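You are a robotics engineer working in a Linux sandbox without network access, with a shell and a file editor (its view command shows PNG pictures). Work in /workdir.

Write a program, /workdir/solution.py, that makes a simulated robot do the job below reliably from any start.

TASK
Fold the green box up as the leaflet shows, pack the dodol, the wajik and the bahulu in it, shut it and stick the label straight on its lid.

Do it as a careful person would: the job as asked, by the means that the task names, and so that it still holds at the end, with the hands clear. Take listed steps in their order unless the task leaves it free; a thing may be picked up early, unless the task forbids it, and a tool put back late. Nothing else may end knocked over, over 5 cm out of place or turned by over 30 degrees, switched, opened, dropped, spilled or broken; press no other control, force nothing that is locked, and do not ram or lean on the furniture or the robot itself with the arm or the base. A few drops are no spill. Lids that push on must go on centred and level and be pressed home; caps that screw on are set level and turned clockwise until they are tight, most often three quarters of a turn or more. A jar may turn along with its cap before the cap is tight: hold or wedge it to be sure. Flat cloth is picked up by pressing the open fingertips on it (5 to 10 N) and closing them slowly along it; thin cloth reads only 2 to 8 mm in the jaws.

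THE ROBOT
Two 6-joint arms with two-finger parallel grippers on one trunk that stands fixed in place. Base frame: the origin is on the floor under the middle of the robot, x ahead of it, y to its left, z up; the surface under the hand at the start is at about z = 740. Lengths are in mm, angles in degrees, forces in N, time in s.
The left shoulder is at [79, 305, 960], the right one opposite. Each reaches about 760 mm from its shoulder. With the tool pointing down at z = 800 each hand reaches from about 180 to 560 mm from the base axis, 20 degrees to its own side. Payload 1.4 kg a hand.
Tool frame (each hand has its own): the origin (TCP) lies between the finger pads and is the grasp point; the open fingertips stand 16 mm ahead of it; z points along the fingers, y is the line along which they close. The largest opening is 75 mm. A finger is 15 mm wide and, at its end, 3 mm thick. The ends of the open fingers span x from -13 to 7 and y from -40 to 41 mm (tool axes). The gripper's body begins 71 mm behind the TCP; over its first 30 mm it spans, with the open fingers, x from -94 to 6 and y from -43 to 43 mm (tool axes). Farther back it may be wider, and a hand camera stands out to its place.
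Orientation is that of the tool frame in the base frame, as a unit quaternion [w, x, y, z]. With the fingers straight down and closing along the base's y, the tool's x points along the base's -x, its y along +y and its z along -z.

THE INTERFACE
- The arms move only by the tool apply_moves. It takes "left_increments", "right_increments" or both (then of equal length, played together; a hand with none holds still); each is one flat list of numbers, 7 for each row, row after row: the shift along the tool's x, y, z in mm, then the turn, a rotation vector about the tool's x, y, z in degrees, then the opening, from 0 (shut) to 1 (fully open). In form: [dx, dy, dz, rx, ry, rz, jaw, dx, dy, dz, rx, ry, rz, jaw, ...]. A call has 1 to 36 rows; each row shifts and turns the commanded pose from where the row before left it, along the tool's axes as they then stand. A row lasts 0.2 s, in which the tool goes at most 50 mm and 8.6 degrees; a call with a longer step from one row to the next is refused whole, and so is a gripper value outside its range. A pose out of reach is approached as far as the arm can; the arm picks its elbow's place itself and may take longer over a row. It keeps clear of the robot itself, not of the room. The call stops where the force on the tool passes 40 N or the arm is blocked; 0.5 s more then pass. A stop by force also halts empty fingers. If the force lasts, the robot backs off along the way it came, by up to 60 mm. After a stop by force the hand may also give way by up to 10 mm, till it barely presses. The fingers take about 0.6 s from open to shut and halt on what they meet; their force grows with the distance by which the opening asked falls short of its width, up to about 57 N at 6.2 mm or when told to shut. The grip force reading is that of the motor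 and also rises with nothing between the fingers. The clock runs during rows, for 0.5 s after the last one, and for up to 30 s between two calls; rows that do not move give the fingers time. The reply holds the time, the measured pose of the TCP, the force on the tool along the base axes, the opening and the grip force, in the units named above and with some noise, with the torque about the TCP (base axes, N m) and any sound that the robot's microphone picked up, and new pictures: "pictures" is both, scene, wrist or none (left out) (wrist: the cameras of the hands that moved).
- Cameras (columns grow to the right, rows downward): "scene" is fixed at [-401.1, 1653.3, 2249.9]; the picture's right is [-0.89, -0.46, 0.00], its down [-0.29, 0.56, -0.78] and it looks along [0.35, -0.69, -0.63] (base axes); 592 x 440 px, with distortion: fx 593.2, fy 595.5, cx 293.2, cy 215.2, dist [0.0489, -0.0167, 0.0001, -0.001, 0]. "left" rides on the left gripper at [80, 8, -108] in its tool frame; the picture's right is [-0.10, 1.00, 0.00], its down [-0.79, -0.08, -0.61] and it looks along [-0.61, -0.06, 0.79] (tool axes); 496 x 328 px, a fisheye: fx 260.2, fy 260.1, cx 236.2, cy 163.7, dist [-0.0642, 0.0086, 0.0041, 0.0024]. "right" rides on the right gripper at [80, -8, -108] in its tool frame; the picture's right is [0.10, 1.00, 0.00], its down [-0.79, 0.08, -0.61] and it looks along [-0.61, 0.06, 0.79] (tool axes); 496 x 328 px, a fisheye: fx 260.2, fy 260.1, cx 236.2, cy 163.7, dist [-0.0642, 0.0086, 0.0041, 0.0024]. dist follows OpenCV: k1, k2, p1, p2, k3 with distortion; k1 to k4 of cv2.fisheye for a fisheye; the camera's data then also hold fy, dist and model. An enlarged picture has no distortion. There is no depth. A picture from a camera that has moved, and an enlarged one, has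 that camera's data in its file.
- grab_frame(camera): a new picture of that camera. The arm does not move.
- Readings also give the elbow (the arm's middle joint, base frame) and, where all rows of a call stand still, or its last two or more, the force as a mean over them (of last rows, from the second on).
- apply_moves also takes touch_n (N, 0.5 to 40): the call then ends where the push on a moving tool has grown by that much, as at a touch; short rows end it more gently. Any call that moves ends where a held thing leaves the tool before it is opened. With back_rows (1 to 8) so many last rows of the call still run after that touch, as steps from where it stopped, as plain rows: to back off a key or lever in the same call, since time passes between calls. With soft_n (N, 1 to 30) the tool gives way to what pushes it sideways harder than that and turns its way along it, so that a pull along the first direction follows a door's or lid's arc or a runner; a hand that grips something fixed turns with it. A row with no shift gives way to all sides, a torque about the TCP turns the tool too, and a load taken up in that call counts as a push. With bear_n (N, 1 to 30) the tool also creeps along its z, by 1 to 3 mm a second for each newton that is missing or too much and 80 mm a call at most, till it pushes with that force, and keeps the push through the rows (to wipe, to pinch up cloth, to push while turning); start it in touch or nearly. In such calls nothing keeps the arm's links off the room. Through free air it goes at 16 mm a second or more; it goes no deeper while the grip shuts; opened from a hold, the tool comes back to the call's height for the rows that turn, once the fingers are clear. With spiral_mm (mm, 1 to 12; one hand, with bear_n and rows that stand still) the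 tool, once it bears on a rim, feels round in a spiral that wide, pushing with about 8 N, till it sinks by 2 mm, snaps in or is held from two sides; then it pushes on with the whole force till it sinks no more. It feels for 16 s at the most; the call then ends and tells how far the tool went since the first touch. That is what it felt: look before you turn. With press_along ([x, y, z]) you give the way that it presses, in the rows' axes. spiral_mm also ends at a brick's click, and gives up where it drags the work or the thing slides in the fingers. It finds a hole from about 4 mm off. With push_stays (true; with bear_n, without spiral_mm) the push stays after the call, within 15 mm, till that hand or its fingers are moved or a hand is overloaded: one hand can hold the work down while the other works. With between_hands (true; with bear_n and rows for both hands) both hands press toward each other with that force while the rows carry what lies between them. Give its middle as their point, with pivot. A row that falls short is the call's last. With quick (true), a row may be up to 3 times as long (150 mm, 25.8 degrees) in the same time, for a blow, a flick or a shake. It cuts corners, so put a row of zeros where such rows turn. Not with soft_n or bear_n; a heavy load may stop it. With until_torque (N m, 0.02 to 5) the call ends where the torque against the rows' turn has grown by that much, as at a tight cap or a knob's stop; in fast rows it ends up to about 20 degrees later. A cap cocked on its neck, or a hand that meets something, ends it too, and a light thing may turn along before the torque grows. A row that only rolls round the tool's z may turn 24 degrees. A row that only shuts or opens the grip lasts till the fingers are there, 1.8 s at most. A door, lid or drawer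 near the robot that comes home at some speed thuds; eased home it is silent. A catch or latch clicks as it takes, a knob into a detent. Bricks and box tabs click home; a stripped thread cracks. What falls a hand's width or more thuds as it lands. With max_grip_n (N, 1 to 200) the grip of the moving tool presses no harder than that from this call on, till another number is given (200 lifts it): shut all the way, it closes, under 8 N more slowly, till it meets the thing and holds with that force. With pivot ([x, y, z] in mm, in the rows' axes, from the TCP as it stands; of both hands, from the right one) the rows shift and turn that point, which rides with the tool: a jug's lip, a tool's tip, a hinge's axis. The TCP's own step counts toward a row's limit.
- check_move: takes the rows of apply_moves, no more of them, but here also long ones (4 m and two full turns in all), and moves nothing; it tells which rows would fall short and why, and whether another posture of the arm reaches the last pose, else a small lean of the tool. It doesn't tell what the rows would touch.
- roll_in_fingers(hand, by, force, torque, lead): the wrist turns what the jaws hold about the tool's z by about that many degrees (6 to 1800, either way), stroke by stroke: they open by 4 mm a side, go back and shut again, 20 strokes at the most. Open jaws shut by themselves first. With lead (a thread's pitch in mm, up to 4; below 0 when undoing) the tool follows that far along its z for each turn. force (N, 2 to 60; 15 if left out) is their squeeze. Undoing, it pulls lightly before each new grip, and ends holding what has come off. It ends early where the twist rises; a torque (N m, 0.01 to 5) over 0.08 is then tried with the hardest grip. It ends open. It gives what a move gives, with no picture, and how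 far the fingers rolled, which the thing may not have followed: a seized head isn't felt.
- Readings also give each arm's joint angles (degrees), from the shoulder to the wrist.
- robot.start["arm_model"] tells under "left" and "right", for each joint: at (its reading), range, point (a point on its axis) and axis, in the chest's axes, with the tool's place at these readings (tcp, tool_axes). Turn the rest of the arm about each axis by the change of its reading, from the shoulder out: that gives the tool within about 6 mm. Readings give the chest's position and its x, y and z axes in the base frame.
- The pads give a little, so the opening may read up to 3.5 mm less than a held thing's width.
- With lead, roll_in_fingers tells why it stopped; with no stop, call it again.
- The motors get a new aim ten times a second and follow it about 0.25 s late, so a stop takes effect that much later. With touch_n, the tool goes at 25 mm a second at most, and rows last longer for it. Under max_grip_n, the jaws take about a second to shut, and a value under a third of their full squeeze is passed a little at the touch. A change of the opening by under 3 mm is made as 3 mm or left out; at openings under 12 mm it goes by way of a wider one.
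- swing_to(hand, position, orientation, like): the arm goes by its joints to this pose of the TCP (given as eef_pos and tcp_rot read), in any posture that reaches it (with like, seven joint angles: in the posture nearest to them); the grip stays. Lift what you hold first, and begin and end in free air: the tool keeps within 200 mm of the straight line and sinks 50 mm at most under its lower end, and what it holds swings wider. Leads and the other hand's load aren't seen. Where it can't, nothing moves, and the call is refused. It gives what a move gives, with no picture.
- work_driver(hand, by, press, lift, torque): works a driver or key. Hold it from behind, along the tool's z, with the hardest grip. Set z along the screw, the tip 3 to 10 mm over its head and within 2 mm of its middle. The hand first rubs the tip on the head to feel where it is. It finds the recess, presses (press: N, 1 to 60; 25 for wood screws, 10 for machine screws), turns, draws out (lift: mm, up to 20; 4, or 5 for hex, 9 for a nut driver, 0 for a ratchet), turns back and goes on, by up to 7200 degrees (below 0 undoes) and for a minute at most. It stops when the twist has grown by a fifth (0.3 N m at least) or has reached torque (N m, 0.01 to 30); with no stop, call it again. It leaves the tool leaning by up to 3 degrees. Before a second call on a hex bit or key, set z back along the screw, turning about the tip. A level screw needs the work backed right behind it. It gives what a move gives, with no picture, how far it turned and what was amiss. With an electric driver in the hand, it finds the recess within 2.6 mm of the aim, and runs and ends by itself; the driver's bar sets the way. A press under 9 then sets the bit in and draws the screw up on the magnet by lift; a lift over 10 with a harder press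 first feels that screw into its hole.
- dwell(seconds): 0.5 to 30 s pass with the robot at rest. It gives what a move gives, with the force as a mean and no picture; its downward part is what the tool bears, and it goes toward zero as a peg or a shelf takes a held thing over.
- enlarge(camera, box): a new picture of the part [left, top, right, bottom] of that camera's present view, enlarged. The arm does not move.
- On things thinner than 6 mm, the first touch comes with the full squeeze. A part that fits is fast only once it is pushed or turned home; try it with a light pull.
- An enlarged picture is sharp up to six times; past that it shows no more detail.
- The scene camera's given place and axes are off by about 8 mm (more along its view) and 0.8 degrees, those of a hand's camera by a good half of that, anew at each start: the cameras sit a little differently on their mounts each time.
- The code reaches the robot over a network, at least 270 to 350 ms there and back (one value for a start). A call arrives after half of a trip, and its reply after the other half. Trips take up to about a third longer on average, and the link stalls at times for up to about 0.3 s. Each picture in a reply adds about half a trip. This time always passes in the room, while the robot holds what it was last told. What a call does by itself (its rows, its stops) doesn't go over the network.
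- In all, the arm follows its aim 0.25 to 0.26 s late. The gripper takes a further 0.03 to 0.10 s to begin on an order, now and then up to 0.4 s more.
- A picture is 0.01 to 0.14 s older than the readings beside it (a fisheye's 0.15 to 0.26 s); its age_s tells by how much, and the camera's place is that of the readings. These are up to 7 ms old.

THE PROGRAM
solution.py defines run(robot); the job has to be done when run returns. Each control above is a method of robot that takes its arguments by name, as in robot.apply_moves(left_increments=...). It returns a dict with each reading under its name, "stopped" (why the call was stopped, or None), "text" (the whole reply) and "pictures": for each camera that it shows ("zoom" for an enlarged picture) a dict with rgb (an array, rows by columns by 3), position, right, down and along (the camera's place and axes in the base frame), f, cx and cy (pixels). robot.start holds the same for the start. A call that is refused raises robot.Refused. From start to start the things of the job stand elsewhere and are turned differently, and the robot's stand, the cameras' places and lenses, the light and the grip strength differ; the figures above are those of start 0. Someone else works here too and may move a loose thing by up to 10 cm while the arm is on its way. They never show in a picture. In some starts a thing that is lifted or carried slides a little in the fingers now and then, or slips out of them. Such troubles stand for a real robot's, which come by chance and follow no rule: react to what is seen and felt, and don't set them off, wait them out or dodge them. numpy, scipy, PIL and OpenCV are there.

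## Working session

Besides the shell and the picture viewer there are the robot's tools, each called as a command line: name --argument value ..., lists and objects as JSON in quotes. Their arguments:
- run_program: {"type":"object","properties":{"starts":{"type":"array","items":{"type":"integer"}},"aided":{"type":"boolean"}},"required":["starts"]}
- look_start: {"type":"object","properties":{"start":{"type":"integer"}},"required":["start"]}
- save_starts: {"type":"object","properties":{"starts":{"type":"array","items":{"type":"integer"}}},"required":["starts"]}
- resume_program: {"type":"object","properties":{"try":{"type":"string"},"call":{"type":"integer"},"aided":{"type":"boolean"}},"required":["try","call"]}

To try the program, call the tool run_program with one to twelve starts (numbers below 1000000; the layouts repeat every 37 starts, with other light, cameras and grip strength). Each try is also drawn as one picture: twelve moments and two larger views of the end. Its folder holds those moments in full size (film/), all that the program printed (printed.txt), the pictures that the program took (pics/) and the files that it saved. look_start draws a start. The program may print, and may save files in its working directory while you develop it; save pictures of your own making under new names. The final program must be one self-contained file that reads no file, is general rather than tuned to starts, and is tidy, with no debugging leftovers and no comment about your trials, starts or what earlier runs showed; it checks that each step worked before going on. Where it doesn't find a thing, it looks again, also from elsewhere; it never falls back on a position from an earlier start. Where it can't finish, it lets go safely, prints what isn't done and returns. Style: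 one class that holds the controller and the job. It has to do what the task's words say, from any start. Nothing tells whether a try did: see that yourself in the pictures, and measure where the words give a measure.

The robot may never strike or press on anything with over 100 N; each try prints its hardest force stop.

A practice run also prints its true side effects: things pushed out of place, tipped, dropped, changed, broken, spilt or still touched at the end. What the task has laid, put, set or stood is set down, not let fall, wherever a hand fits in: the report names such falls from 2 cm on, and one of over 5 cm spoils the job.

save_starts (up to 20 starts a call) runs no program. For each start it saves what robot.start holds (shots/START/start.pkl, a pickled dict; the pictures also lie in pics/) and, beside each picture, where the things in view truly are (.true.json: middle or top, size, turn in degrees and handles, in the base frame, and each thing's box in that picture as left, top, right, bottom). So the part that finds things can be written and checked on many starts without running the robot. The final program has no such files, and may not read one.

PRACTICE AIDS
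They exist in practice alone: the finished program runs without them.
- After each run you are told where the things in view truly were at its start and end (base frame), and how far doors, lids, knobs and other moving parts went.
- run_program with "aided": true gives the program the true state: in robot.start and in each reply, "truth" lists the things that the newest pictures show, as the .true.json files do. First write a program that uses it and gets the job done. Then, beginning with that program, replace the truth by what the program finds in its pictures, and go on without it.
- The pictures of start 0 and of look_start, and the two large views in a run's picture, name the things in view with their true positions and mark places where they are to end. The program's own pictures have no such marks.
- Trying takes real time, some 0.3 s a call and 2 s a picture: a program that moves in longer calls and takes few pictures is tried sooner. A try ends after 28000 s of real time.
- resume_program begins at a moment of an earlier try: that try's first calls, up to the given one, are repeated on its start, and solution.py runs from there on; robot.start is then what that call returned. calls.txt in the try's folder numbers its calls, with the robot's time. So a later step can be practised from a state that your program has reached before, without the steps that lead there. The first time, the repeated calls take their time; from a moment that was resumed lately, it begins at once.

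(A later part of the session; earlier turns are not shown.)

```bash
cd /workdir && cat > lay.py <<'E'
import glob, json, pickle, sys
exec(''.join(open(f).read() for f in sorted(glob.glob('/workdir/src/[0-2]*.py'))))
ims=[]
for n in eval(sys.argv[1]):
    st=pickle.load(open(f'shots/{n}/start.pkl','rb')); P=Packer(SimpleNamespace(start=st)); c=st['pictures']['scene']
    T={t['name']:t for f in glob.glob(f'shots/{n}/pics/*.true.json') for t in json.load(open(f))['things']}
    cell=3.4
    g=np.stack(np.meshgrid(np.arange(950,0,-cell),np.arange(650,-650,-cell),[740.],indexing='ij'),-1)[:,:,0]
    px=project(c,carry(inv(camera_pose(c)),g)).astype(np.float32); im=cv2.remap(c['rgb'],px[...,0],px[...,1],cv2.INTER_LINEAR).copy()
    def poly(p,col): cv2.polylines(im,[np.c_[(650-p[:,1])/cell,(950-p[:,0])/cell].round().astype(np.int32)],True,col,1)
    B=planar(*T['green box']['centre'][:2],T['green box']['yaw'])
    for p in P.panels.values(): poly(carry(B,np.c_[p.outline,0*p.outline[:,0]]),(0,255,0))
    R=np.array([(-1,-1,0),(1,-1,0),(1,1,0),(-1,1,0)])
    for k in ('dodol','wajik','bahulu','label'):
        if k in T: poly(carry(planar(*T[k]['centre'][:2],T[k]['yaw']),R*np.array(T[k]['size'])/2),(255,0,255))
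    if 'label' in T: poly(carry(planar(*T['label']['centre'][:2],T['label']['yaw'])@shift(0,42.5,0),R*60),(255,255,0))
    poly(np.array([(151,600,0),(151,-600,0)]),(255,0,0)); cv2.putText(im,str(n),(4,16),0,.6,(255,255,0),2); ims.append(im)
    print(n,np.round(c['position']),round(c['f']),c['rgb'].shape[:2],[k for k in T if not k.startswith('green')])
while len(ims)%4: ims.append(ims[0]*0)
cv2.imwrite('v/a.png',np.vstack([np.hstack(ims[i:i+4]) for i in range(0,len(ims),4)])[...,::-1])
E
python3 lay.py "range(16)"; grep -h "press 4 " runs/020_start*/out.txt | cut -c1-100 | awk 'NR%2==1'
```

```text
0 [-401. 1653. 2250.] 593 (440, 592) ['dodol', 'wajik', 'bahulu', 'label']
1 [ 265.  782. 1460.] 532 (440, 592) ['dodol', 'wajik', 'bahulu', 'label']
2 [ 180. -740. 1450.] 554 (440, 592) ['dodol', 'wajik', 'bahulu', 'label']
3 [ 262.  607. 1666.] 458 (440, 592) ['dodol', 'wajik', 'bahulu', 'label', 'label feeder']
4 [ 218. -741. 1350.] 593 (440, 592) ['dodol', 'wajik', 'bahulu', 'label']
5 [ 352. -619. 1529.] 468 (440, 592) ['dodol', 'wajik', 'bahulu', 'label']
6 [ 283. -747. 1422.] 492 (440, 592) ['dodol', 'wajik', 'bahulu', 'label']
7 [ 170. -824. 1362.] 469 (440, 592) ['dodol', 'wajik', 'bahulu', 'label']
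8 [ -58.  681. 1364.] 580 (440, 592) ['dodol', 'wajik', 'bahulu', 'label']
9 [ 174. -709. 1443.] 486 (440, 592) ['dodol', 'wajik', 'bahulu', 'label']
10 [ 233. -556. 1612.] 427 (440, 592) ['dodol', 'wajik', 'bahulu', 'label']
11 [ -144. -1277.  1806.] 593 (440, 592) ['dodol', 'wajik', 'bahulu', 'label']
12 [ 171.  942. 1791.] 593 (440, 592) ['dodol', 'wajik', 'bahulu', 'label']
13 [  196. -1106.  1625.] 593 (440, 592) ['dodol', 'wajik', 'bahulu', 'label']
14 [-478. -718. 2187.] 593 (440, 592) ['dodol', 'wajik', 'bahulu', 'label', 'label feeder']
15 [ 420. -630. 1454.] 449 (440, 592) ['dodol', 'wajik', 'bahulu', 'label']
[42] press 4 t=97.5 | r tip[40.2 -2.6  5.2] err[ 0.3 -2.6  2.2] F[-0.2  0.1  9.1] w19.5 B311,24,741,
[63] press 4 t=128.1 | l tip[-40.1  -3.2   5.1] err[-0.1 -3.3  2.1] F[-1.4 -0.3  7.9] w19.5 B311,24,
[42] press 4 t=102.2 | r tip[39.8 -2.   5.6] err[-0.2 -2.1  2.6] F[0.3 0.4 8.8] w20.0 B311,24,741,-8
[63] press 4 t=135.5 | l tip[-40.   -3.4   5.3] err[-0.1 -3.4  2.3] F[-1.7 -1.9  9.2] w20.0 B311,24,
[42] press 4 t=112.2 | r tip[42.6 -2.8  5.3] err[ 2.6 -2.9  2.3] F[-0.1 -0.2  8.5] w19.8 B311,24,741
[63] press 4 t=144.7 | l tip[-40.7  -4.    5.3] err[-0.9 -4.   2.3] F[-2.1 -0.5  8.1] w20.1 B311,24,
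[42] press 4 t=106.4 | r tip[42.5 -2.2  4.9] err[ 2.6 -2.3  1.9] F[ 1.9 -1.2  9.8] w20.2 B311,24,741
[63] press 4 t=137.7 | l tip[-38.3  -3.    4.6] err[ 1.7 -3.   1.6] F[-1.   0.9 10.6] w20.1 B311,24,
[42] press 4 t=101.9 | r tip[40.8 -2.9  4.9] err[ 0.8 -2.9  1.9] F[ 0.6 -1.3  8.9] w19.6 B311,24,741
[63] press 4 t=134.4 | l tip[-40.1  -2.5   5.1] err[-0.1 -2.6  2.1] F[-0.8 -0.1  9.1] w20.0 B311,24,
[42] press 4 t=108.7 | r tip[42.8 -1.8  5.4] err[ 2.8 -2.   2.4] F[0.3 0.5 9.4] w20.2 B311,24,741,-8
[63] press 4 t=141.0 | l tip[-40.5  -6.3   4.6] err[-0.6 -6.3  1.6] F[-1.6 -2.   8.6] w19.5 B311,24,
```

View /workdir/v/a.png

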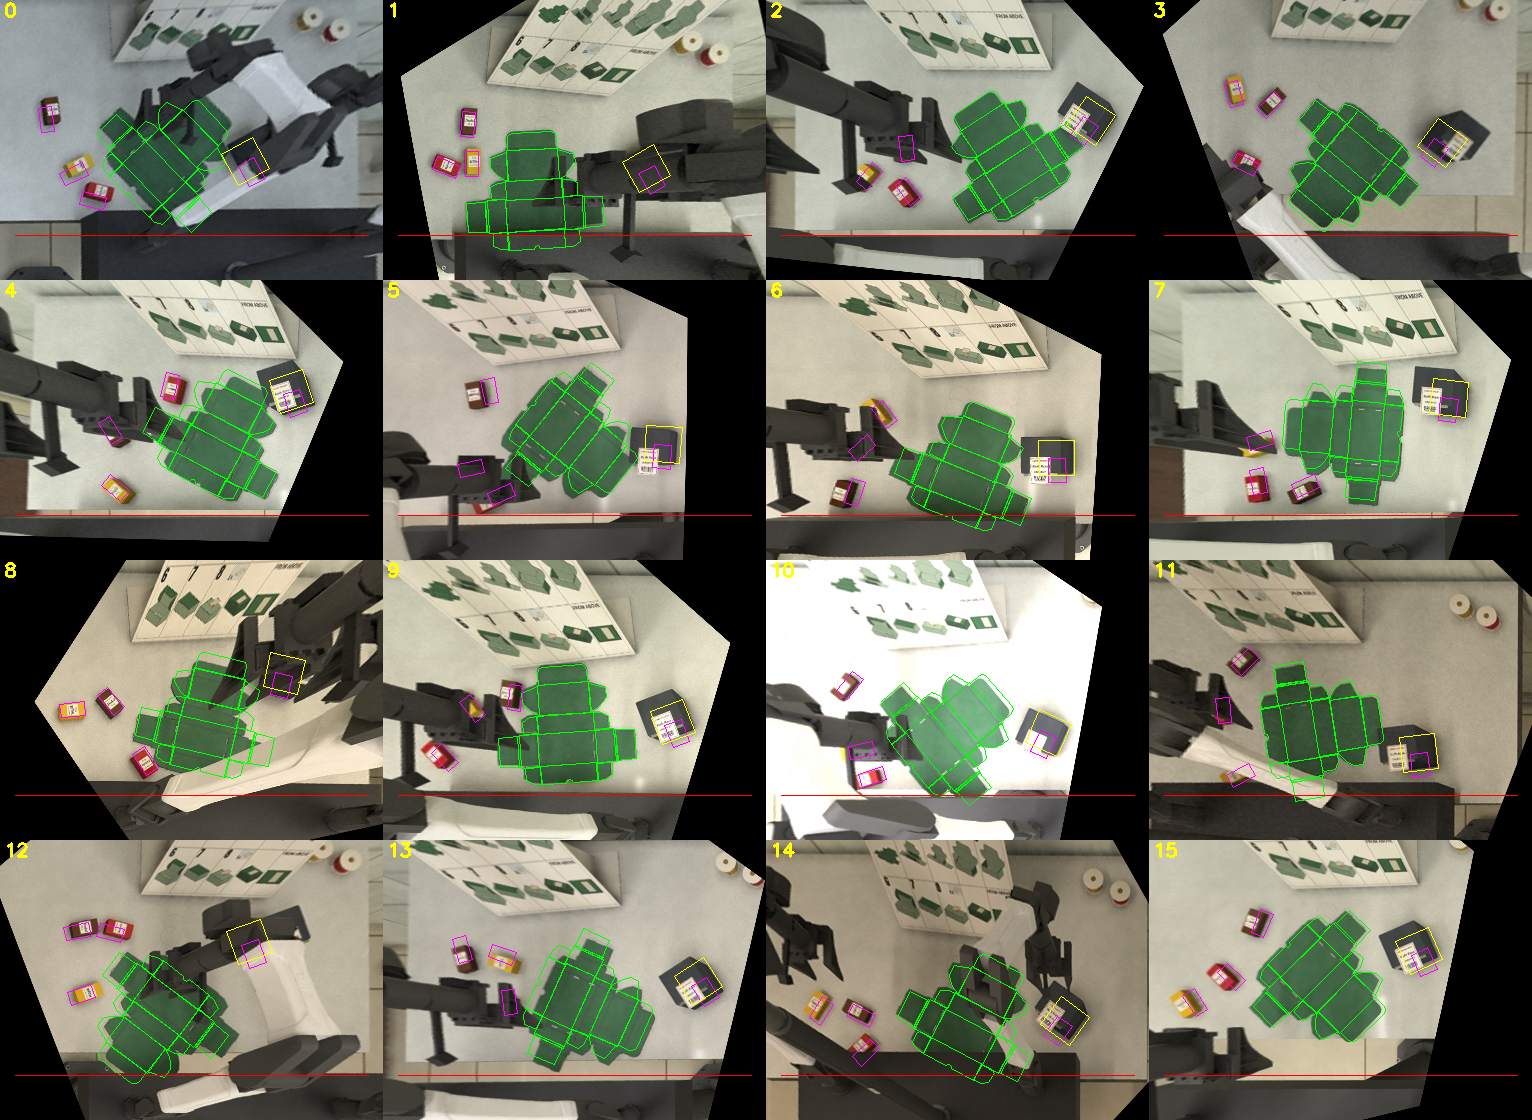

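```bash
cd /workdir && cat > an10.py <<'E'
import glob, json, pickle, sys
exec(''.join(open(f).read() for f in sorted(glob.glob('/workdir/src/[0-2]*.py'))))
np.set_printoptions(precision=1,suppress=True,linewidth=200)
rows={}
for n in (9,46,83,120,157,194):
    L=pickle.load(open(f'runs/020_start{n}/log.pkl','rb')); P=Packer(SimpleNamespace(start=L['start']))
    for h in HANDS: P.arms[h].learnt=L['learnt'][h]
    k=0
    V=L['views']
    for i,v in enumerate(V):
        if norm(v['force'])>1 and v['fit'] and k<12:
            h=v['h']; a=P.arms[h]; P.reply=v['reply']; q=P.solve(a,P.read_pose(h))[0]
            if k%3==0:
                v0=V[i-1]; P.reply=v0['reply']; q0=P.solve(a,P.read_pose(h))[0]
                T0=v0['fit']['eye']@inv(a.mount@motion(a.learnt[12:18])); B=P.true_pose(a,q0,a.learnt)@inv(T0)
            T=v['fit']['eye']@inv(a.mount@motion(a.learnt[12:18]))
            low=carry(T,[(x,y,0) for x in (-6.5,6) for y in (-12.5,12.5)])[:,2].min()
            qt=P.motor_angles(h,B@T)[0]
            F=-np.array(v['reply'][h+'_wrist_force'])
            rows.setdefault(k,[]).append(np.r_[low,F[2],(inv(B)@P.true_pose(a,q,a.learnt))[:3,3]-T[:3,3],q-qt,P.torques(a,q,F,np.zeros(3)),P.torques(a,q)])
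            k+=1
for k,r in rows.items():
    m=np.median(r,0); print(k,'low %.1f +-%.1f F %.0f'%(m[0],np.std(r,0)[0],m[1]),'read-true',m[2:5],'dq',np.round(m[5:11],2).tolist(),'tau',m[11:17],'grav',m[17:])
E
python3 an10.py; python3 lay.py "range(16,27)"
```

```text
0 low 4.6 +-0.4 F -9 read-true [ 1.1 -0.2 -0.8] dq [-0.1, 0.07, 0.06, -0.05, 0.02, -0.16] tau [ 0.   3.2  1.6 -0.2  0.3  0. ] grav [ 0.   9.4  4.   0.2  0.  -0. ]
1 low 4.8 +-0.5 F -20 read-true [ 1.7 -0.4 -2.6] dq [-0.02, 0.36, 0.02, -0.11, 0.3, -0.03] tau [ 0.5  7.3  3.8 -0.3  0.4  0. ] grav [ 0.   9.4  4.   0.2  0.  -0. ]
2 low 4.8 +-0.6 F -32 read-true [ 4.4 -5.1 -8.8] dq [0.16, 1.01, 0.71, -0.49, 0.39, 0.02] tau [ 0.2 11.4  5.7 -0.7  0.9 -0. ] grav [ 0.   9.4  3.9  0.1  0.  -0. ]
3 low 3.7 +-0.2 F -10 read-true [ 0.  -0.8 -1.3] dq [-0.07, 0.06, 0.12, -0.16, -0.35, 0.06] tau [-0.3  3.6  1.7 -0.  -0.7  0.1] grav [ 0.   8.4  3.7  0.5 -0.2  0. ]
4 low 3.4 +-0.1 F -21 read-true [-0.2 -2.6 -3.6] dq [-0.09, 0.3, 0.14, -0.24, -0.92, 0.11] tau [-0.5  7.6  4.1  0.4 -1.5  0.3] grav [ 0.   8.4  3.7  0.5 -0.2  0. ]
5 low 3.3 +-0.1 F -33 read-true [  3.8  -7.8 -10.5] dq [0.09, 1.02, 0.7, -0.34, -1.51, 0.22] tau [-0.4 12.   6.7  0.8 -2.4  0.5] grav [ 0.   8.4  3.6  0.4 -0.2  0. ]
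6 low 4.1 +-0.4 F -9 read-true [-0.5  0.2 -0.1] dq [-0.06, -0.05, 0.04, -0.02, 0.06, -0.01] tau [ 0.2  2.3  0.5 -0.8  0.1  0.1] grav [ 0.   8.8  3.6 -0.   0.   0. ]
7 low 4.8 +-0.5 F -22 read-true [-0.5  0.7 -0.7] dq [0.15, -0.04, 0.22, -0.29, 0.44, 0.16] tau [ 0.4  6.6  2.2 -1.7  0.3  0.2] grav [ 0.   8.8  3.6 -0.   0.   0. ]
8 low 4.8 +-0.6 F -35 read-true [-3.  -2.3 -5.2] dq [0.23, 0.4, 0.64, -0.57, 0.74, 0.3] tau [ 0.4 10.4  3.7 -2.7  0.6  0.3] grav [ 0.   8.8  3.5 -0.1  0.   0. ]
9 low 3.7 +-0.2 F -12 read-true [-0.4 -0.8 -0.8] dq [-0.04, 0.09, -0.07, 0.23, -0.27, 0.08] tau [-0.4  3.1  1.  -0.6 -0.8  0. ] grav [ 0.   7.7  3.3  0.2 -0.2  0. ]
10 low 3.7 +-0.4 F -26 read-true [-1.8 -1.9 -1.6] dq [-0.2, 0.08, 0.04, 0.42, -0.64, 0.08] tau [-0.1  7.5  3.1 -0.8 -2.2  0.2] grav [ 0.   7.7  3.3  0.2 -0.2  0. ]
11 low 5.3 +-0.5 F -38 read-true [-6.9 -6.3 -7.5] dq [-0.31, 0.34, 1.09, -0.15, -1.37, 0.1] tau [ 0.2 10.8  4.4 -1.3 -3.4  0.3] grav [ 0.   7.7  3.2  0.2 -0.2  0. ]
16 [ 220. -639. 1474.] 520 (440, 592) ['dodol', 'wajik', 'bahulu', 'label']
17 [  27. -606. 1424.] 531 (440, 592) ['dodol', 'wajik', 'bahulu', 'label']
18 [-354. 1096. 1996.] 593 (440, 592) ['dodol', 'wajik', 'bahulu', 'label', 'label feeder']
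19 [-596. -766. 1954.] 593 (440, 592) ['dodol', 'wajik', 'bahulu', 'label']
20 [ 227.  687. 1663.] 402 (440, 592) ['dodol', 'wajik', 'bahulu', 'label', 'label feeder']
21 [ 159. -820. 1842.] 593 (440, 592) ['dodol', 'wajik', 'bahulu', 'label']
22 [ 201. 1372. 1836.] 593 (440, 592) ['dodol', 'wajik', 'bahulu', 'label']
23 [ 355. -656. 1434.] 488 (440, 592) ['dodol', 'wajik', 'bahulu', 'label']
24 [ 144.  909. 1761.] 578 (440, 592) ['dodol', 'wajik', 'bahulu', 'label']
25 [ 343. -775. 1542.] 448 (440, 592) ['dodol', 'wajik', 'bahulu', 'label']
26 [ 308. -634. 1445.] 501 (440, 592) ['dodol', 'wajik', 'bahulu', 'label']
```

View /workdir/v/a.png

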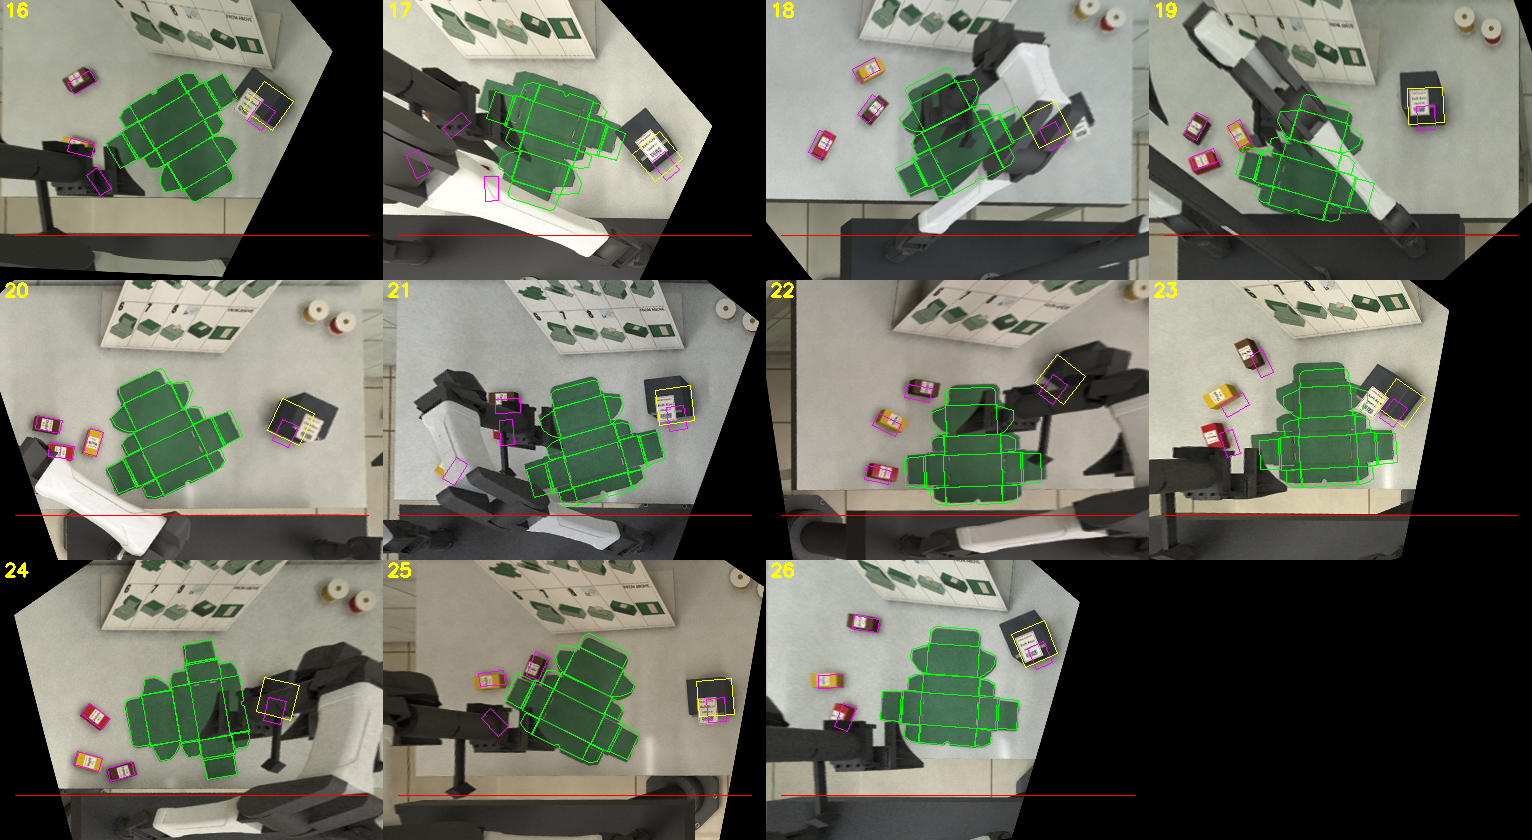

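```bash
cd /workdir && cat > an11.py <<'E'
import glob, json, pickle, sys, time
exec(''.join(open(f).read() for f in sorted(glob.glob('/workdir/src/[0-2]*.py'))))
st=pickle.load(open('shots/9/start.pkl','rb')); P=Packer(SimpleNamespace(start=st))
print(P.arms['left'].range.T)
xs=np.arange(620,170,-40); ys=np.arange(280,-1,-70); ds=np.arange(0,360,30)
def feas(top,leans):
    out=np.zeros((len(xs),len(ys),len(ds)),int)
    B=planar(*np.meshgrid(xs,ys,ds,indexing='ij'))  # tilt direction = +x of B
    for k,h in enumerate(HANDS):
      for flip in (1,-1):
        for lean in leans:
            x=Y*flip; G=hand_pose((-35,0,1.5),X*cos(lean)+x*sin(lean),x)
            T=np.array([swing(Z*1.5,Y,float(a))@G for a in (65,90,120,top)])
            q,sp=P.motor_angles(h,B[...,None,:,:]@T)
            ok=(sp.min(-1)>3)&(np.ptp(q[...,5],axis=-1)<150)
            ok[ok]=P.room(h,q[ok],20).min(-1)>0
            out|=ok*(1<<k)
    return out
for top,leans in ((150,(0,20,-20,40,-40)),(135,(0,20,-20,40,-40))):
    t=time.time(); o=feas(top,leans); print(top,leans,time.time()-t); print('      ',*[f'y={y:<10d}' for y in ys])
    for i,x in enumerate(xs): print(f'x={x}',*[''.join('.LRB'[v] for v in o[i,j]) for j in range(len(ys))])
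E
python3 an11.py
```

```text
[[-148.  -88.    2.  -88.    2. -118.]
 [ 173.  118.  175.   88.  178.  118.]]Traceback (most recent call last):
  File "/workdir/an11.py", line 20, in <module>
    t=time.time(); o=feas(top,leans); print(top,leans,time.time()-t); print('      ',*[f'y={y:<10d}' for y in ys])
                     ~~~~^^^^^^^^^^^
  File "/workdir/an11.py", line 8, in feas
    B=planar(*np.meshgrid(xs,ys,ds,indexing='ij'))  # tilt direction = +x of B
  File "<string>", line 89, in planar
  File "<string>", line 60, in spin
  File "scipy/spatial/transform/_rotation.pyx", line 1280, in scipy.spatial.transform._rotation.Rotation.from_rotvec
ValueError: Expected `rot_vec` to have shape (3,) or (N, 3), got (12, 5, 12, 3)
```

```bash
cd /workdir && python3 - <<'E'
s=open('src/00_head.py').read()
s=s.replace('''    return Rotation.from_rotvec(np.asarray(angle, float)[..., None] * axis, degrees=True).as_matrix()
''','''    vectors = np.asarray(angle, float)[..., None] * axis
    return Rotation.from_rotvec(vectors.reshape(-1, 3), degrees=True).as_matrix().reshape(*vectors.shape, 3)
''')
s=s.replace('''    return np.concatenate([Rotation.from_matrix(m[..., :3, :3]).as_rotvec(degrees=True), m[..., :3, 3]], -1)
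''','''    turns = Rotation.from_matrix(m[..., :3, :3].reshape(-1, 3, 3)).as_rotvec(degrees=True)
    return np.concatenate([turns.reshape(*m.shape[:-2], 3), m[..., :3, 3]], -1)
''')
open('src/00_head.py','w').write(s)
E
python3 an11.py
```

```text
[[-148.  -88.    2.  -88.    2. -118.]
 [ 173.  118.  175.   88.  178.  118.]]
150 (0, 20, -20, 40, -40) 0.47722768783569336
       y=280        y=210        y=140        y=70         y=0         
x=620 ...LL...LL.. ...L....LL.. ...L....L... ........L... ....R...L...
x=580 ...LL...LL.. ...LL...LL.. ..LL....L... ..LL....L.R. ..L.R...L.R.
x=540 ...LL...LL.. ..LLL..LLL.. ..LLL..LLL.. ..LL...LL.R. ..L.RR.LL.R.
x=500 ..LLL...LL.. ..LLL..LLL.. ..LL...LLL.. ..LLRR.LL.R. ..LLRR.LLRR.
x=460 ..LLL..LLLL. ..LLL..LLL.. ..LLLR.LLLR. ..LLBRLLL.R. ..LLRR.LLRR.
x=420 ..LLLL.LLLL. ..LLL..LLL.. ..LLL..LLLRR .LLLRR.LL.RR .LLLRR.LLRRR
x=380 ..LLLL.LLL.. ..LLLL.LLL.R .LLLLL.LLLRR .LLLR..LLRRR .LLLR...LRRR
x=340 ..LLL...LL.. ..LLL....L.R ..LLL.....RR .LLL......RR .LLL.....RRR
x=300 ...L.....L.R ..LL.......R ..LL.......R .LLL.......R .LL.......RR
x=260 ...L.....L.. ...L........ ..LL........ ..LL........ ............
x=220 ..L......... ..L......... ..L......... ..L......... ............
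x=180 ............ ............ ............ ............ ............
135 (0, 20, -20, 40, -40) 0.5394799709320068
       y=280        y=210        y=140        y=70         y=0         
x=620 ...LL...LL.. ...L....LL.. ..LL....L... ..L.....L... ..L.R...L.R.
x=580 ...LL...LL.. ..LLL...LL.. ..LL....LL.. ..LL....L.R. ..L.R...L.R.
x=540 ..LLL..LLLL. ..LLL..LLL.. ..LLL..LLL.. ..LLR..LL.R. ..L.RR.LL.R.
x=500 ..LLLL.LLLL. ..LLL..LLL.. ..LLL..LLL.. ..LLRR.LLLR. ..LLRR.LLRR.
x=460 ..LLLL.LLLL. .LLLLLLLLLL. .LLLLRLLLLR. .LLLBRLLLLRR .LLLRR.LLRRR
x=420 ..LLLLLLLLL. .LLLLBLLLLL. .LLLLRLLLLRR .LLLBRBLLLRR .LLLRRBLLRRR
x=380 ..LLLLLLLLL. .LLLLBLLLLLR .LLLLBBLLLRR .LLLBRBLLBRR .LLBRRBLLBRR
x=340 ..LLLLLLLLL. .LLLLL.LLL.R .LLLLL.LLLRR BLLLLL.BLLRR BLLL.B.B.RRR
x=300 LLLLL..LLL.R LLLLL...LL.R RLLLL...LL.R BLLLL......R BLL.......RR
x=260 .LLLL...LLLL .LLLL....L.L ..LLL....... ..LLL....... ............
x=220 ..LL.....LLL ..LL......LL ..LL.......L ..L......... ............
x=180 ............ ............ ............ ............ ............
```

```bash
cd /workdir && for n in 46 83 120 157 194; do echo == $n; grep -E "\] (hold|70|at |held|back|5s|35s|up|rel)" runs/020_start$n/out.txt | sed -E 's/ err\[[^]]*\]//g; s/ B[0-9,-]+//' | cut -c1-150 | tail -14; done
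```

```text
== 46
== 83
[86] up t=169.9 | l tip[-174.2   -1.2   21.6] F[ 2.  -0.6 29.2] w20.0 lwt=0.9
[87] rel t=173.0 | l tip[-199.    -0.6   68.4] F[ 1.3  1.6 -0.9] w74.4 lwt=1.0
[96] up t=185.8 | l tip[-190.2   -2.    37.9] F[-3.9  0.9 33. ] w61.0 liw=53.4 lwt=0.7
[97] rel t=188.9 | l tip[-198.7    0.8   70. ] F[ 1.3  1.5 -0.9] w74.6 liw=22.8
== 120
[87] up t=162.0 | l tip[-177.6    0.3   23.2] F[ 1.8  0.3 23.5] w31.8 lwt=0.6
[88] rel t=165.0 | l tip[-199.6   -1.2   72.8] F[ 0.5  0.2 -0.9] w75.0 lwt=0.7
[97] up t=177.1 | l tip[-178.9   -0.5   24.6] F[ 0.4 -0.9 25.2] w35.8 lwt=0.7
[98] rel t=180.1 | l tip[-198.3   -1.9   71.2] F[ 0.7  1.4 -0.9] w75.0 lwt=0.7
[107] up t=193.0 | l tip[-175.9   -5.4   20.7] F[ 1.2 -1.3 21.9] w24.6 lwt=0.7
[108] rel t=196.3 | l tip[-197.7   -2.8   71.7] F[ 1.3  1.4 -0.1] w74.6 lwt=0.8
== 157
[88] rel t=179.9 | l tip[-198.    -0.1   69.9] F[-0.1  1.8 -0.3] w74.9 liw=23.3
[108] up t=217.4 | r tip[ 71.7 -73.   31.5] F[ 1.2  1.6 23.9] w59.0 fw=20.0
[109] rel t=220.4 | r tip[ 70.4 -81.2  70.7] F[-1.3  0.6 -0.2] w74.9 fw=20.0 lwt=-0.9
[115] hold t=235.4 | l tip[ -43.  -125.6    8.3] F[0.1 0.  0.2] w0.0 | r tip[74.1 32.4  7.6] F[ 3.  -0.2 25.6] w0.0 fw=20.0
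[116] 70 t=238.5 | l tip[-44.4 -89.   42.1] F[-1.6 -6.4  0.5] w0.0 fw=58.8
[117] at 170 3 t=242.7 | l tip[-42.5 -18.3  31.7] F[-1.9 -2.6 12.1] w0.0 fw=141.5 lfe=-13.2 lwt=-0.9 rfe=-13.2
[118] back t=245.9 | l tip[ -43.  -105.    30.2] F[ 0.6  1.6 -0.7] w0.0 fw=75.9 lfe=-1.4 rfe=-1.4
[119] at 170 3 t=250.8 | l tip[-35.7 -11.5  33.5] F[-1.1 -5.2 13.6] w0.0 fw=144.5 lfe=-20.3 lwt=-0.9 rfe=-20.3
[123] held 120 t=374.4 | l tip[-36.2  -5.7  23.4] F[-0.2 -1.8  9.7] w0.0 fw=158.8 lfe=-70.9 lwt=-0.9 rfe=-70.9
[124] back t=377.6 | l tip[ -42.2 -104.6   31.3] F[-0.1  0.2  1. ] w0.0 fw=95.1 lfe=-40.3 rfe=-40.3
[125] 5s t=383.5 fw=95.1 lfe=-40.3 rfe=-40.3
[126] 35s t=414.4 fw=95.1 lfe=-40.3 rfe=-40.3
[142] up t=440.6 | r tip[98.7 90.4 22.1] F[-4.2 -1.9 24.5] w23.7 fw=95.0 rbe=4.2 rfe=-40.3
[143] rel t=443.7 | r tip[122.5  91.   64.9] F[-1.1  0.2  0.7] w74.6 fw=94.9 rbe=4.2 rfe=-40.3
== 194
[87] up t=185.5 | l tip[-189.7   -2.7   33.8] F[-2.2 -0.5 21.8] w60.4 liw=50.7 lwt=1.4
[88] rel t=188.5 | l tip[-198.8    1.1   70.5] F[0.6 1.  0.3] w74.5 liw=21.3
[107] up t=222.6 | l tip[ 74.2 -71.6  33.5] F[-0.8  0.8 20. ] w50.2 fw=15.2
```

```bash
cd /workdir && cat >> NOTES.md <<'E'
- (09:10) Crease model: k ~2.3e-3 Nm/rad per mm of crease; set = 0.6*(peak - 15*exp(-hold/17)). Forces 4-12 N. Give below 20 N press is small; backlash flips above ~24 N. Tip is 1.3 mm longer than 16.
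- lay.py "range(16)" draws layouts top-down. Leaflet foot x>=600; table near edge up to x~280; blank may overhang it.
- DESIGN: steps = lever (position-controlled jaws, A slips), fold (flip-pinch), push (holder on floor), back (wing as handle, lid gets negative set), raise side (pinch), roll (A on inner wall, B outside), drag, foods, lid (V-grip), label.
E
python3 - <<'E'
s=open('src/00_head.py').read()
s=s.replace("TIP = 16.0","TIP = 17.3")
open('src/00_head.py','w').write(s)
s=open('src/01_const.py').read()
s=s.replace("GIVE = np.array([0.1, 0.1, 0.1, 0.8, 0.8, 0.8])","GIVE = np.array([0.1, 0.03, 0.04, 0.25, 0.55, 0.4])")
s=s.replace("0, 0, -0.5, 1.1, 0.9, 0]","0, 0, -0.1, 0.6, 0.9, 0]")
import re
a=s.index("GRIPPER_OUTLINE = ["); b=s.index("]\n\n# For each joint")
s=s[:a]+re.sub(r"\(([-\d.]+), ([-\d.]+), ([-\d.]+)\)",lambda m:f"({m[1]}, {m[2]}, {round(float(m[3])-1.3,1):g})",s[a:b])+s[b:]
s=s.replace('''

class Snag''','''
# A crease: its stiffness (N mm per degree and mm of length), the share of a bend that stays, the bend
# that springs back whole, and the time in which that part sets too while the bend is held.
CREASE, SET_SHARE, YIELD, CREEP = 0.04, 0.6, 15.0, 17.0
# Flaps that are lifted off the table: their length, and where along the crease they can be taken.
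FLAPS = {"front": (63.2, (-72, -45, 45, 72)), "tuck": (58.2, (-48, 0, 48)),
         **{f"{h} inner": (60.0, (0,)) for h in HANDS}, **{f"{h} wing": (56.5, (181 * SIDE[h],)) for h in HANDS}}
HOLD = 17.0


class Snag''')
a=s.index("def to("); b=s.index("def box_distance")
s=s[:a]+'''def to(goal=None, **more):
    """A waypoint: goal (pose of the fingertips), force, at (where it acts), jaw, step, rows, angles (of the box)."""
    return dict(more, goal=goal)


def aimed(along, x):
    """The turn of a hand with its fingers along a way and its camera toward x."""
    along = unit(along)
    x = unit(x - along * dot(along, np.asarray(x, float))[..., None])
    return np.stack(np.broadcast_arrays(x, np.cross(along, x), along), -1)


def placed(turn, place, at=(0, 0, 0)):
    """The pose with this turn that puts the hand's point `at` on a place."""
    return pose(turn, place) @ shift(-np.asarray(at, float))


def choices(*lists):
    """All the combinations of some values, as one array for each list."""
    return [v.ravel() for v in np.meshgrid(*(np.asarray(v) for v in lists), indexing="ij")]


def uprights(tilts=(14, 28)):
    """Turns of a hand that points more or less down, and their tilts."""
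    tilt, way, roll = choices((0, *tilts), range(0, 360, 45), range(0, 360, 45))
    tilt, way, roll = (v[(tilt > 0) | (way == 0)] for v in (tilt, way, roll))
    return spin(np.c_[cos(way), sin(way), 0 * way], tilt) @ spin(Z, roll) @ spin(Y, 180), tilt


'''+s[b:]
open('src/01_const.py','w').write(s)

s=open('src/10_arm.py').read()
a=s.index("    # ---------------------------------------------------------------- clearance")
s=s[:a]
s=s.replace('''        self.random = np''','''        self.table_edge = 0.0
        self.stiffness = CREASE
        self.random = np''')
s=s.replace('''            jaw, turn = way.get("jaw", jaw), six(inv(goal) @ end)[:3]
            line = end[:3, 3] - goal[:3, 3]
''','''            turn, line = six(inv(goal) @ end)[:3], end[:3, 3] - goal[:3, 3]
            if abs(way.get("jaw", jaw) - jaw) >= 3 or way.get("jaw") in (0, OPEN):
                jaw = way["jaw"]
''')
s=s.replace('''    def send(self, orders''','''    def lack(self, h):
        """By what share the force that the hand meets is greater than the force allowed for."""
        a = self.arms[h]
        give = self.torques(a, a.q, a.force, a.contact) * (SOFTNESS + GIVE) / DEAD_BAND
        return give @ ((a.q - self.joints(h)) / DEAD_BAND) / (give @ give + 1)

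    def send(self, orders''')
open('src/10_arm.py','w').write(s.rstrip()+"\n")
open('src/15_room.py','w').write('''
    # ---------------------------------------------------------------- clearance

    def build_gripper(self):
        """Balls (x, y, z, radius) that fill the shut fingers and the rest of the left hand."""
        finger, rim = [], []
        for depth in (2, 7, 13, 20, 28, 37, 47, 58, 70):
            r = np.interp(depth, (0, 28, 66), (1.5, 3.6, 11.5))
            back = -6.5 - 0.85 * depth + r
            row = np.linspace(back, 6.5 - r, 2 + int((6 - back) / max(2 * r, 11)))
            finger += [(x, r, -depth, r) for x in row]
            rim += [depth in (2, 37, 70) and x in (row[0], row[-1]) for x in row]
        palm = [(x, y, -96, 14) for x in (-80, -56, -32, -8) for y in (-30, -10, 10, 30)]
        rest = [(-44, 0, z, 31) for z in (-136, -161, -186)] + [(x, 5, -142, 7) for x in (0, 20, 40, 60)] + [(86, 8, -135, 16)]
        self.fingers = np.vstack([finger, np.array(finger) * (1, -1, 1, 1)])
        self.hand = np.vstack([self.fingers, palm, rest])
        self.radii = np.r_[self.hand[:, 3], 31, 29, 35, 35, [32] * 5]
        self.rim = np.flatnonzero(rim * 2 + [abs(ball[1]) > 20 for ball in palm] + [True] * (len(rest) + 9))

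    def hand_balls(self, h, goal, jaw):
        """Centres of the balls that fill a hand."""
        opening = np.sign(self.hand[:, 1]) * (np.arange(len(self.hand)) < len(self.fingers))
        return carry(goal, self.hand[:, :3] * (1, SIDE[h], 1)
                     + Y * (opening * SIDE[h] * np.asarray(jaw)[..., None] / 2)[..., None])

    def balls(self, h, q, jaw):
        """Centres of the balls that fill an arm, in its own reckoning."""
        tool, points, axes = self.chain(self.arms[h], q)
        wrist = carry(tool, (-44, 0, -183))
        out = unit(points[..., 4, :] - wrist)
        more = [wrist + out * 45, wrist + out * 68] + [points[..., 3, :] + axes[..., 3, :] * d for d in (12, -12)]
        more += [points[..., 3, :] + (points[..., 2, :] - points[..., 3, :]) * t for t in np.linspace(0.2, 1, 5)]
        return np.concatenate([self.hand_balls(h, tool, jaw), np.stack(more, -2)], -2)

    def true_balls(self, h, q, jaw):
        a = self.arms[h]
        return carry(self.base(a, a.learnt), self.balls(h, q + a.learnt[:6] + a.learnt[18:] * self.torques(a, q), jaw))

    def body(self, h, q, jaw, push=0):
        """An arm's balls as the robot reckons them from its orders, and as they truly are."""
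        return np.stack([self.balls(h, q + push * (SOFTNESS + GIVE), jaw), self.true_balls(h, q, jaw)], -3)

    def stance(self, h):
        a = self.arms[h]
        return self.body(h, a.q, a.jaw, self.torques(a, a.q, a.force, a.contact))

    def slabs(self, angles=None, place=np.eye(4)):
        """The panels of the box that stand off the table, as slabs (pose, low corner, high corner)."""
        return {name: (place @ fold, np.r_[panel.outline.min(0), 0], np.r_[panel.outline.max(0), 2 * HALF_CARD])
                for (name, panel), fold in zip(self.panels.items(), self.folded(angles).values())
                if (panel.outline @ fold[2, :2]).max() + fold[2, 3] > 8}

    def gap(self, centres, slabs, touch=()):
        """What balls have to spare from slabs. The fingers may come nearer, and may touch some."""
        is_finger = np.arange(centres.shape[-2]) < len(self.fingers)
        spare, gaps = self.radii[:len(is_finger)] + np.where(is_finger, 2, 7), np.full(centres.shape[:-2], 99.0)
        for name, (place, low, high) in slabs.items():
            first = len(self.fingers) if name in touch else 0
            distance = box_distance(carry(inv(place), centres[..., first:, :]), low, high)
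            gaps = np.minimum(gaps, (distance - spare[first:]).min(-1))
        return gaps

    def room(self, body, touch=()):
        """What an arm has to spare from the robot's trunk, the table and the things that stand about."""
        true, count = body[..., 1, :, :], len(self.fingers)
        trunk = (box_distance(body[..., self.rim, :], *PLATE) - self.radii[self.rim]).min(-1) - (25, 8)
        above = true[..., 2] - self.radii - TABLE
        table = np.minimum(above[..., count:].min(-1) - 7, np.where(above[..., :count].min(-1) < -4, -9, 99))
        return np.minimum(np.minimum(trunk.min(-1), table), self.gap(true, self.obstacles, touch))

    def apart(self, one, other):
        """What two arms have to spare from each other."""
        p, q, radii = one[..., self.rim, :], other[..., self.rim, :], self.radii[self.rim]
        square = dot(p, p)[..., None] + dot(q, q)[..., None, :] - 2 * p @ np.swapaxes(q, -1, -2)
        return ((np.sqrt(np.maximum(square, 0)) - radii - radii[:, None]).min((-1, -2)) - (29, 12)).min(-1)

    def between(self, a, start, end, step=38):
        """Rows of joint angles that lead evenly from one posture to another."""
        poses = self.chain(a, np.linspace(start, end, 9))[0]
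        steps = six(inv(poses[:-1]) @ poses[1:])
        count = int(8 * max(norm(steps[:, 3:]).max() / step, norm(steps[:, :3]).max() / 8)) + 1
        return np.linspace(start, end, count + 1)[1:]

    def route(self, h, goal, jaw):
        """Rows of joint angles that take a hand to a pose through free air, or None."""
        a, other = self.arms[h], self.stance(OTHER[h])
        slabs = self.slabs(place=self.box) if self.box_places else {}
        end = self.motor_angles(h, goal)[0]

        def room(q):
            body = self.body(h, q[:, None], np.array([jaw, a.jaw]))
            true = body[..., 1, :, :]
            return np.min([self.room(body), self.apart(body, other), self.gap(true, slabs) - a.load,
                           true[..., 2].min(-1) - TABLE - 12 - a.load], (0, 2))

        first, last = room(np.array([a.q, end]))
        lifts = [(0, 0), (0, 50), (50, 0), (50, 50), (50, 120), (120, 50), (120, 120), (200, 200)]
        tries = [[shift(0, 0, up) @ p for p, up in zip((a.goal, goal), ups) if up] for ups in lifts]
        tries += [[a.goal @ shift(0, 0, -back), goal @ shift(0, 0, -back)] for back in (40, 90)]
        for _ in range(60):
            via = shift(self.random.normal(0, 70, 3) + (0, 40 * SIDE[h], 110))
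            tries.append([shift(0, 0, 40) @ a.goal, via @ a.goal, via @ goal, shift(0, 0, 40) @ goal][self.random.integers(2):])
        for vias in tries:
            stops, spare = self.motor_angles(h, np.array([*vias, goal]))
            if spare[:-1].min(initial=9) < 0:
                continue
            path = np.vstack([self.between(a, p, q, 19) for p, q in zip([a.q, *stops], stops)])
            need = np.minimum(first + np.arange(len(path)) * 2, last + np.arange(len(path))[::-1] * 2) - 1.5
            if (room(path) >= np.minimum(need, 12)).all():
                return np.vstack([self.between(a, p, q) for p, q in zip([a.q, *stops], stops)])
        return None

    def travel(self, h, goal, jaw=None):
        a = self.arms[h]
        jaw = a.jaw if jaw is None else jaw
        path = self.route(h, goal, jaw)
        if path is None:
            raise Snag(f"the {h} hand has no free way")
        orders = []
        for q in path:
            a.sense, a.q = np.clip(a.sense + (q - a.q) / 0.25, -1, 1), q
            orders.append((q + DEAD_BAND * a.sense, jaw))
        a.goal, a.jaw, a.force = goal, jaw, np.zeros(3)
        self.send({h: orders})

    def park(self, h):
        goal = pose(aimed(-Z, (-1, -0.3 * SIDE[h], 0)), (260, 420 * SIDE[h], 930))
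        if norm(self.arms[h].goal[:3, 3] - goal[:3, 3]) > 40:
            self.travel(h, goal)

    def reach(self, h, goal, jaw=None, body=None):
        """Brings a hand to a pose, with the other one out of the way of it and of its work."""
        jaw = self.arms[h].jaw if jaw is None else jaw
        body = self.body(h, self.motor_angles(h, goal)[0], jaw) if body is None else body
        if self.apart(body, self.stance(OTHER[h])).min() < 25 or self.route(h, goal, jaw) is None:
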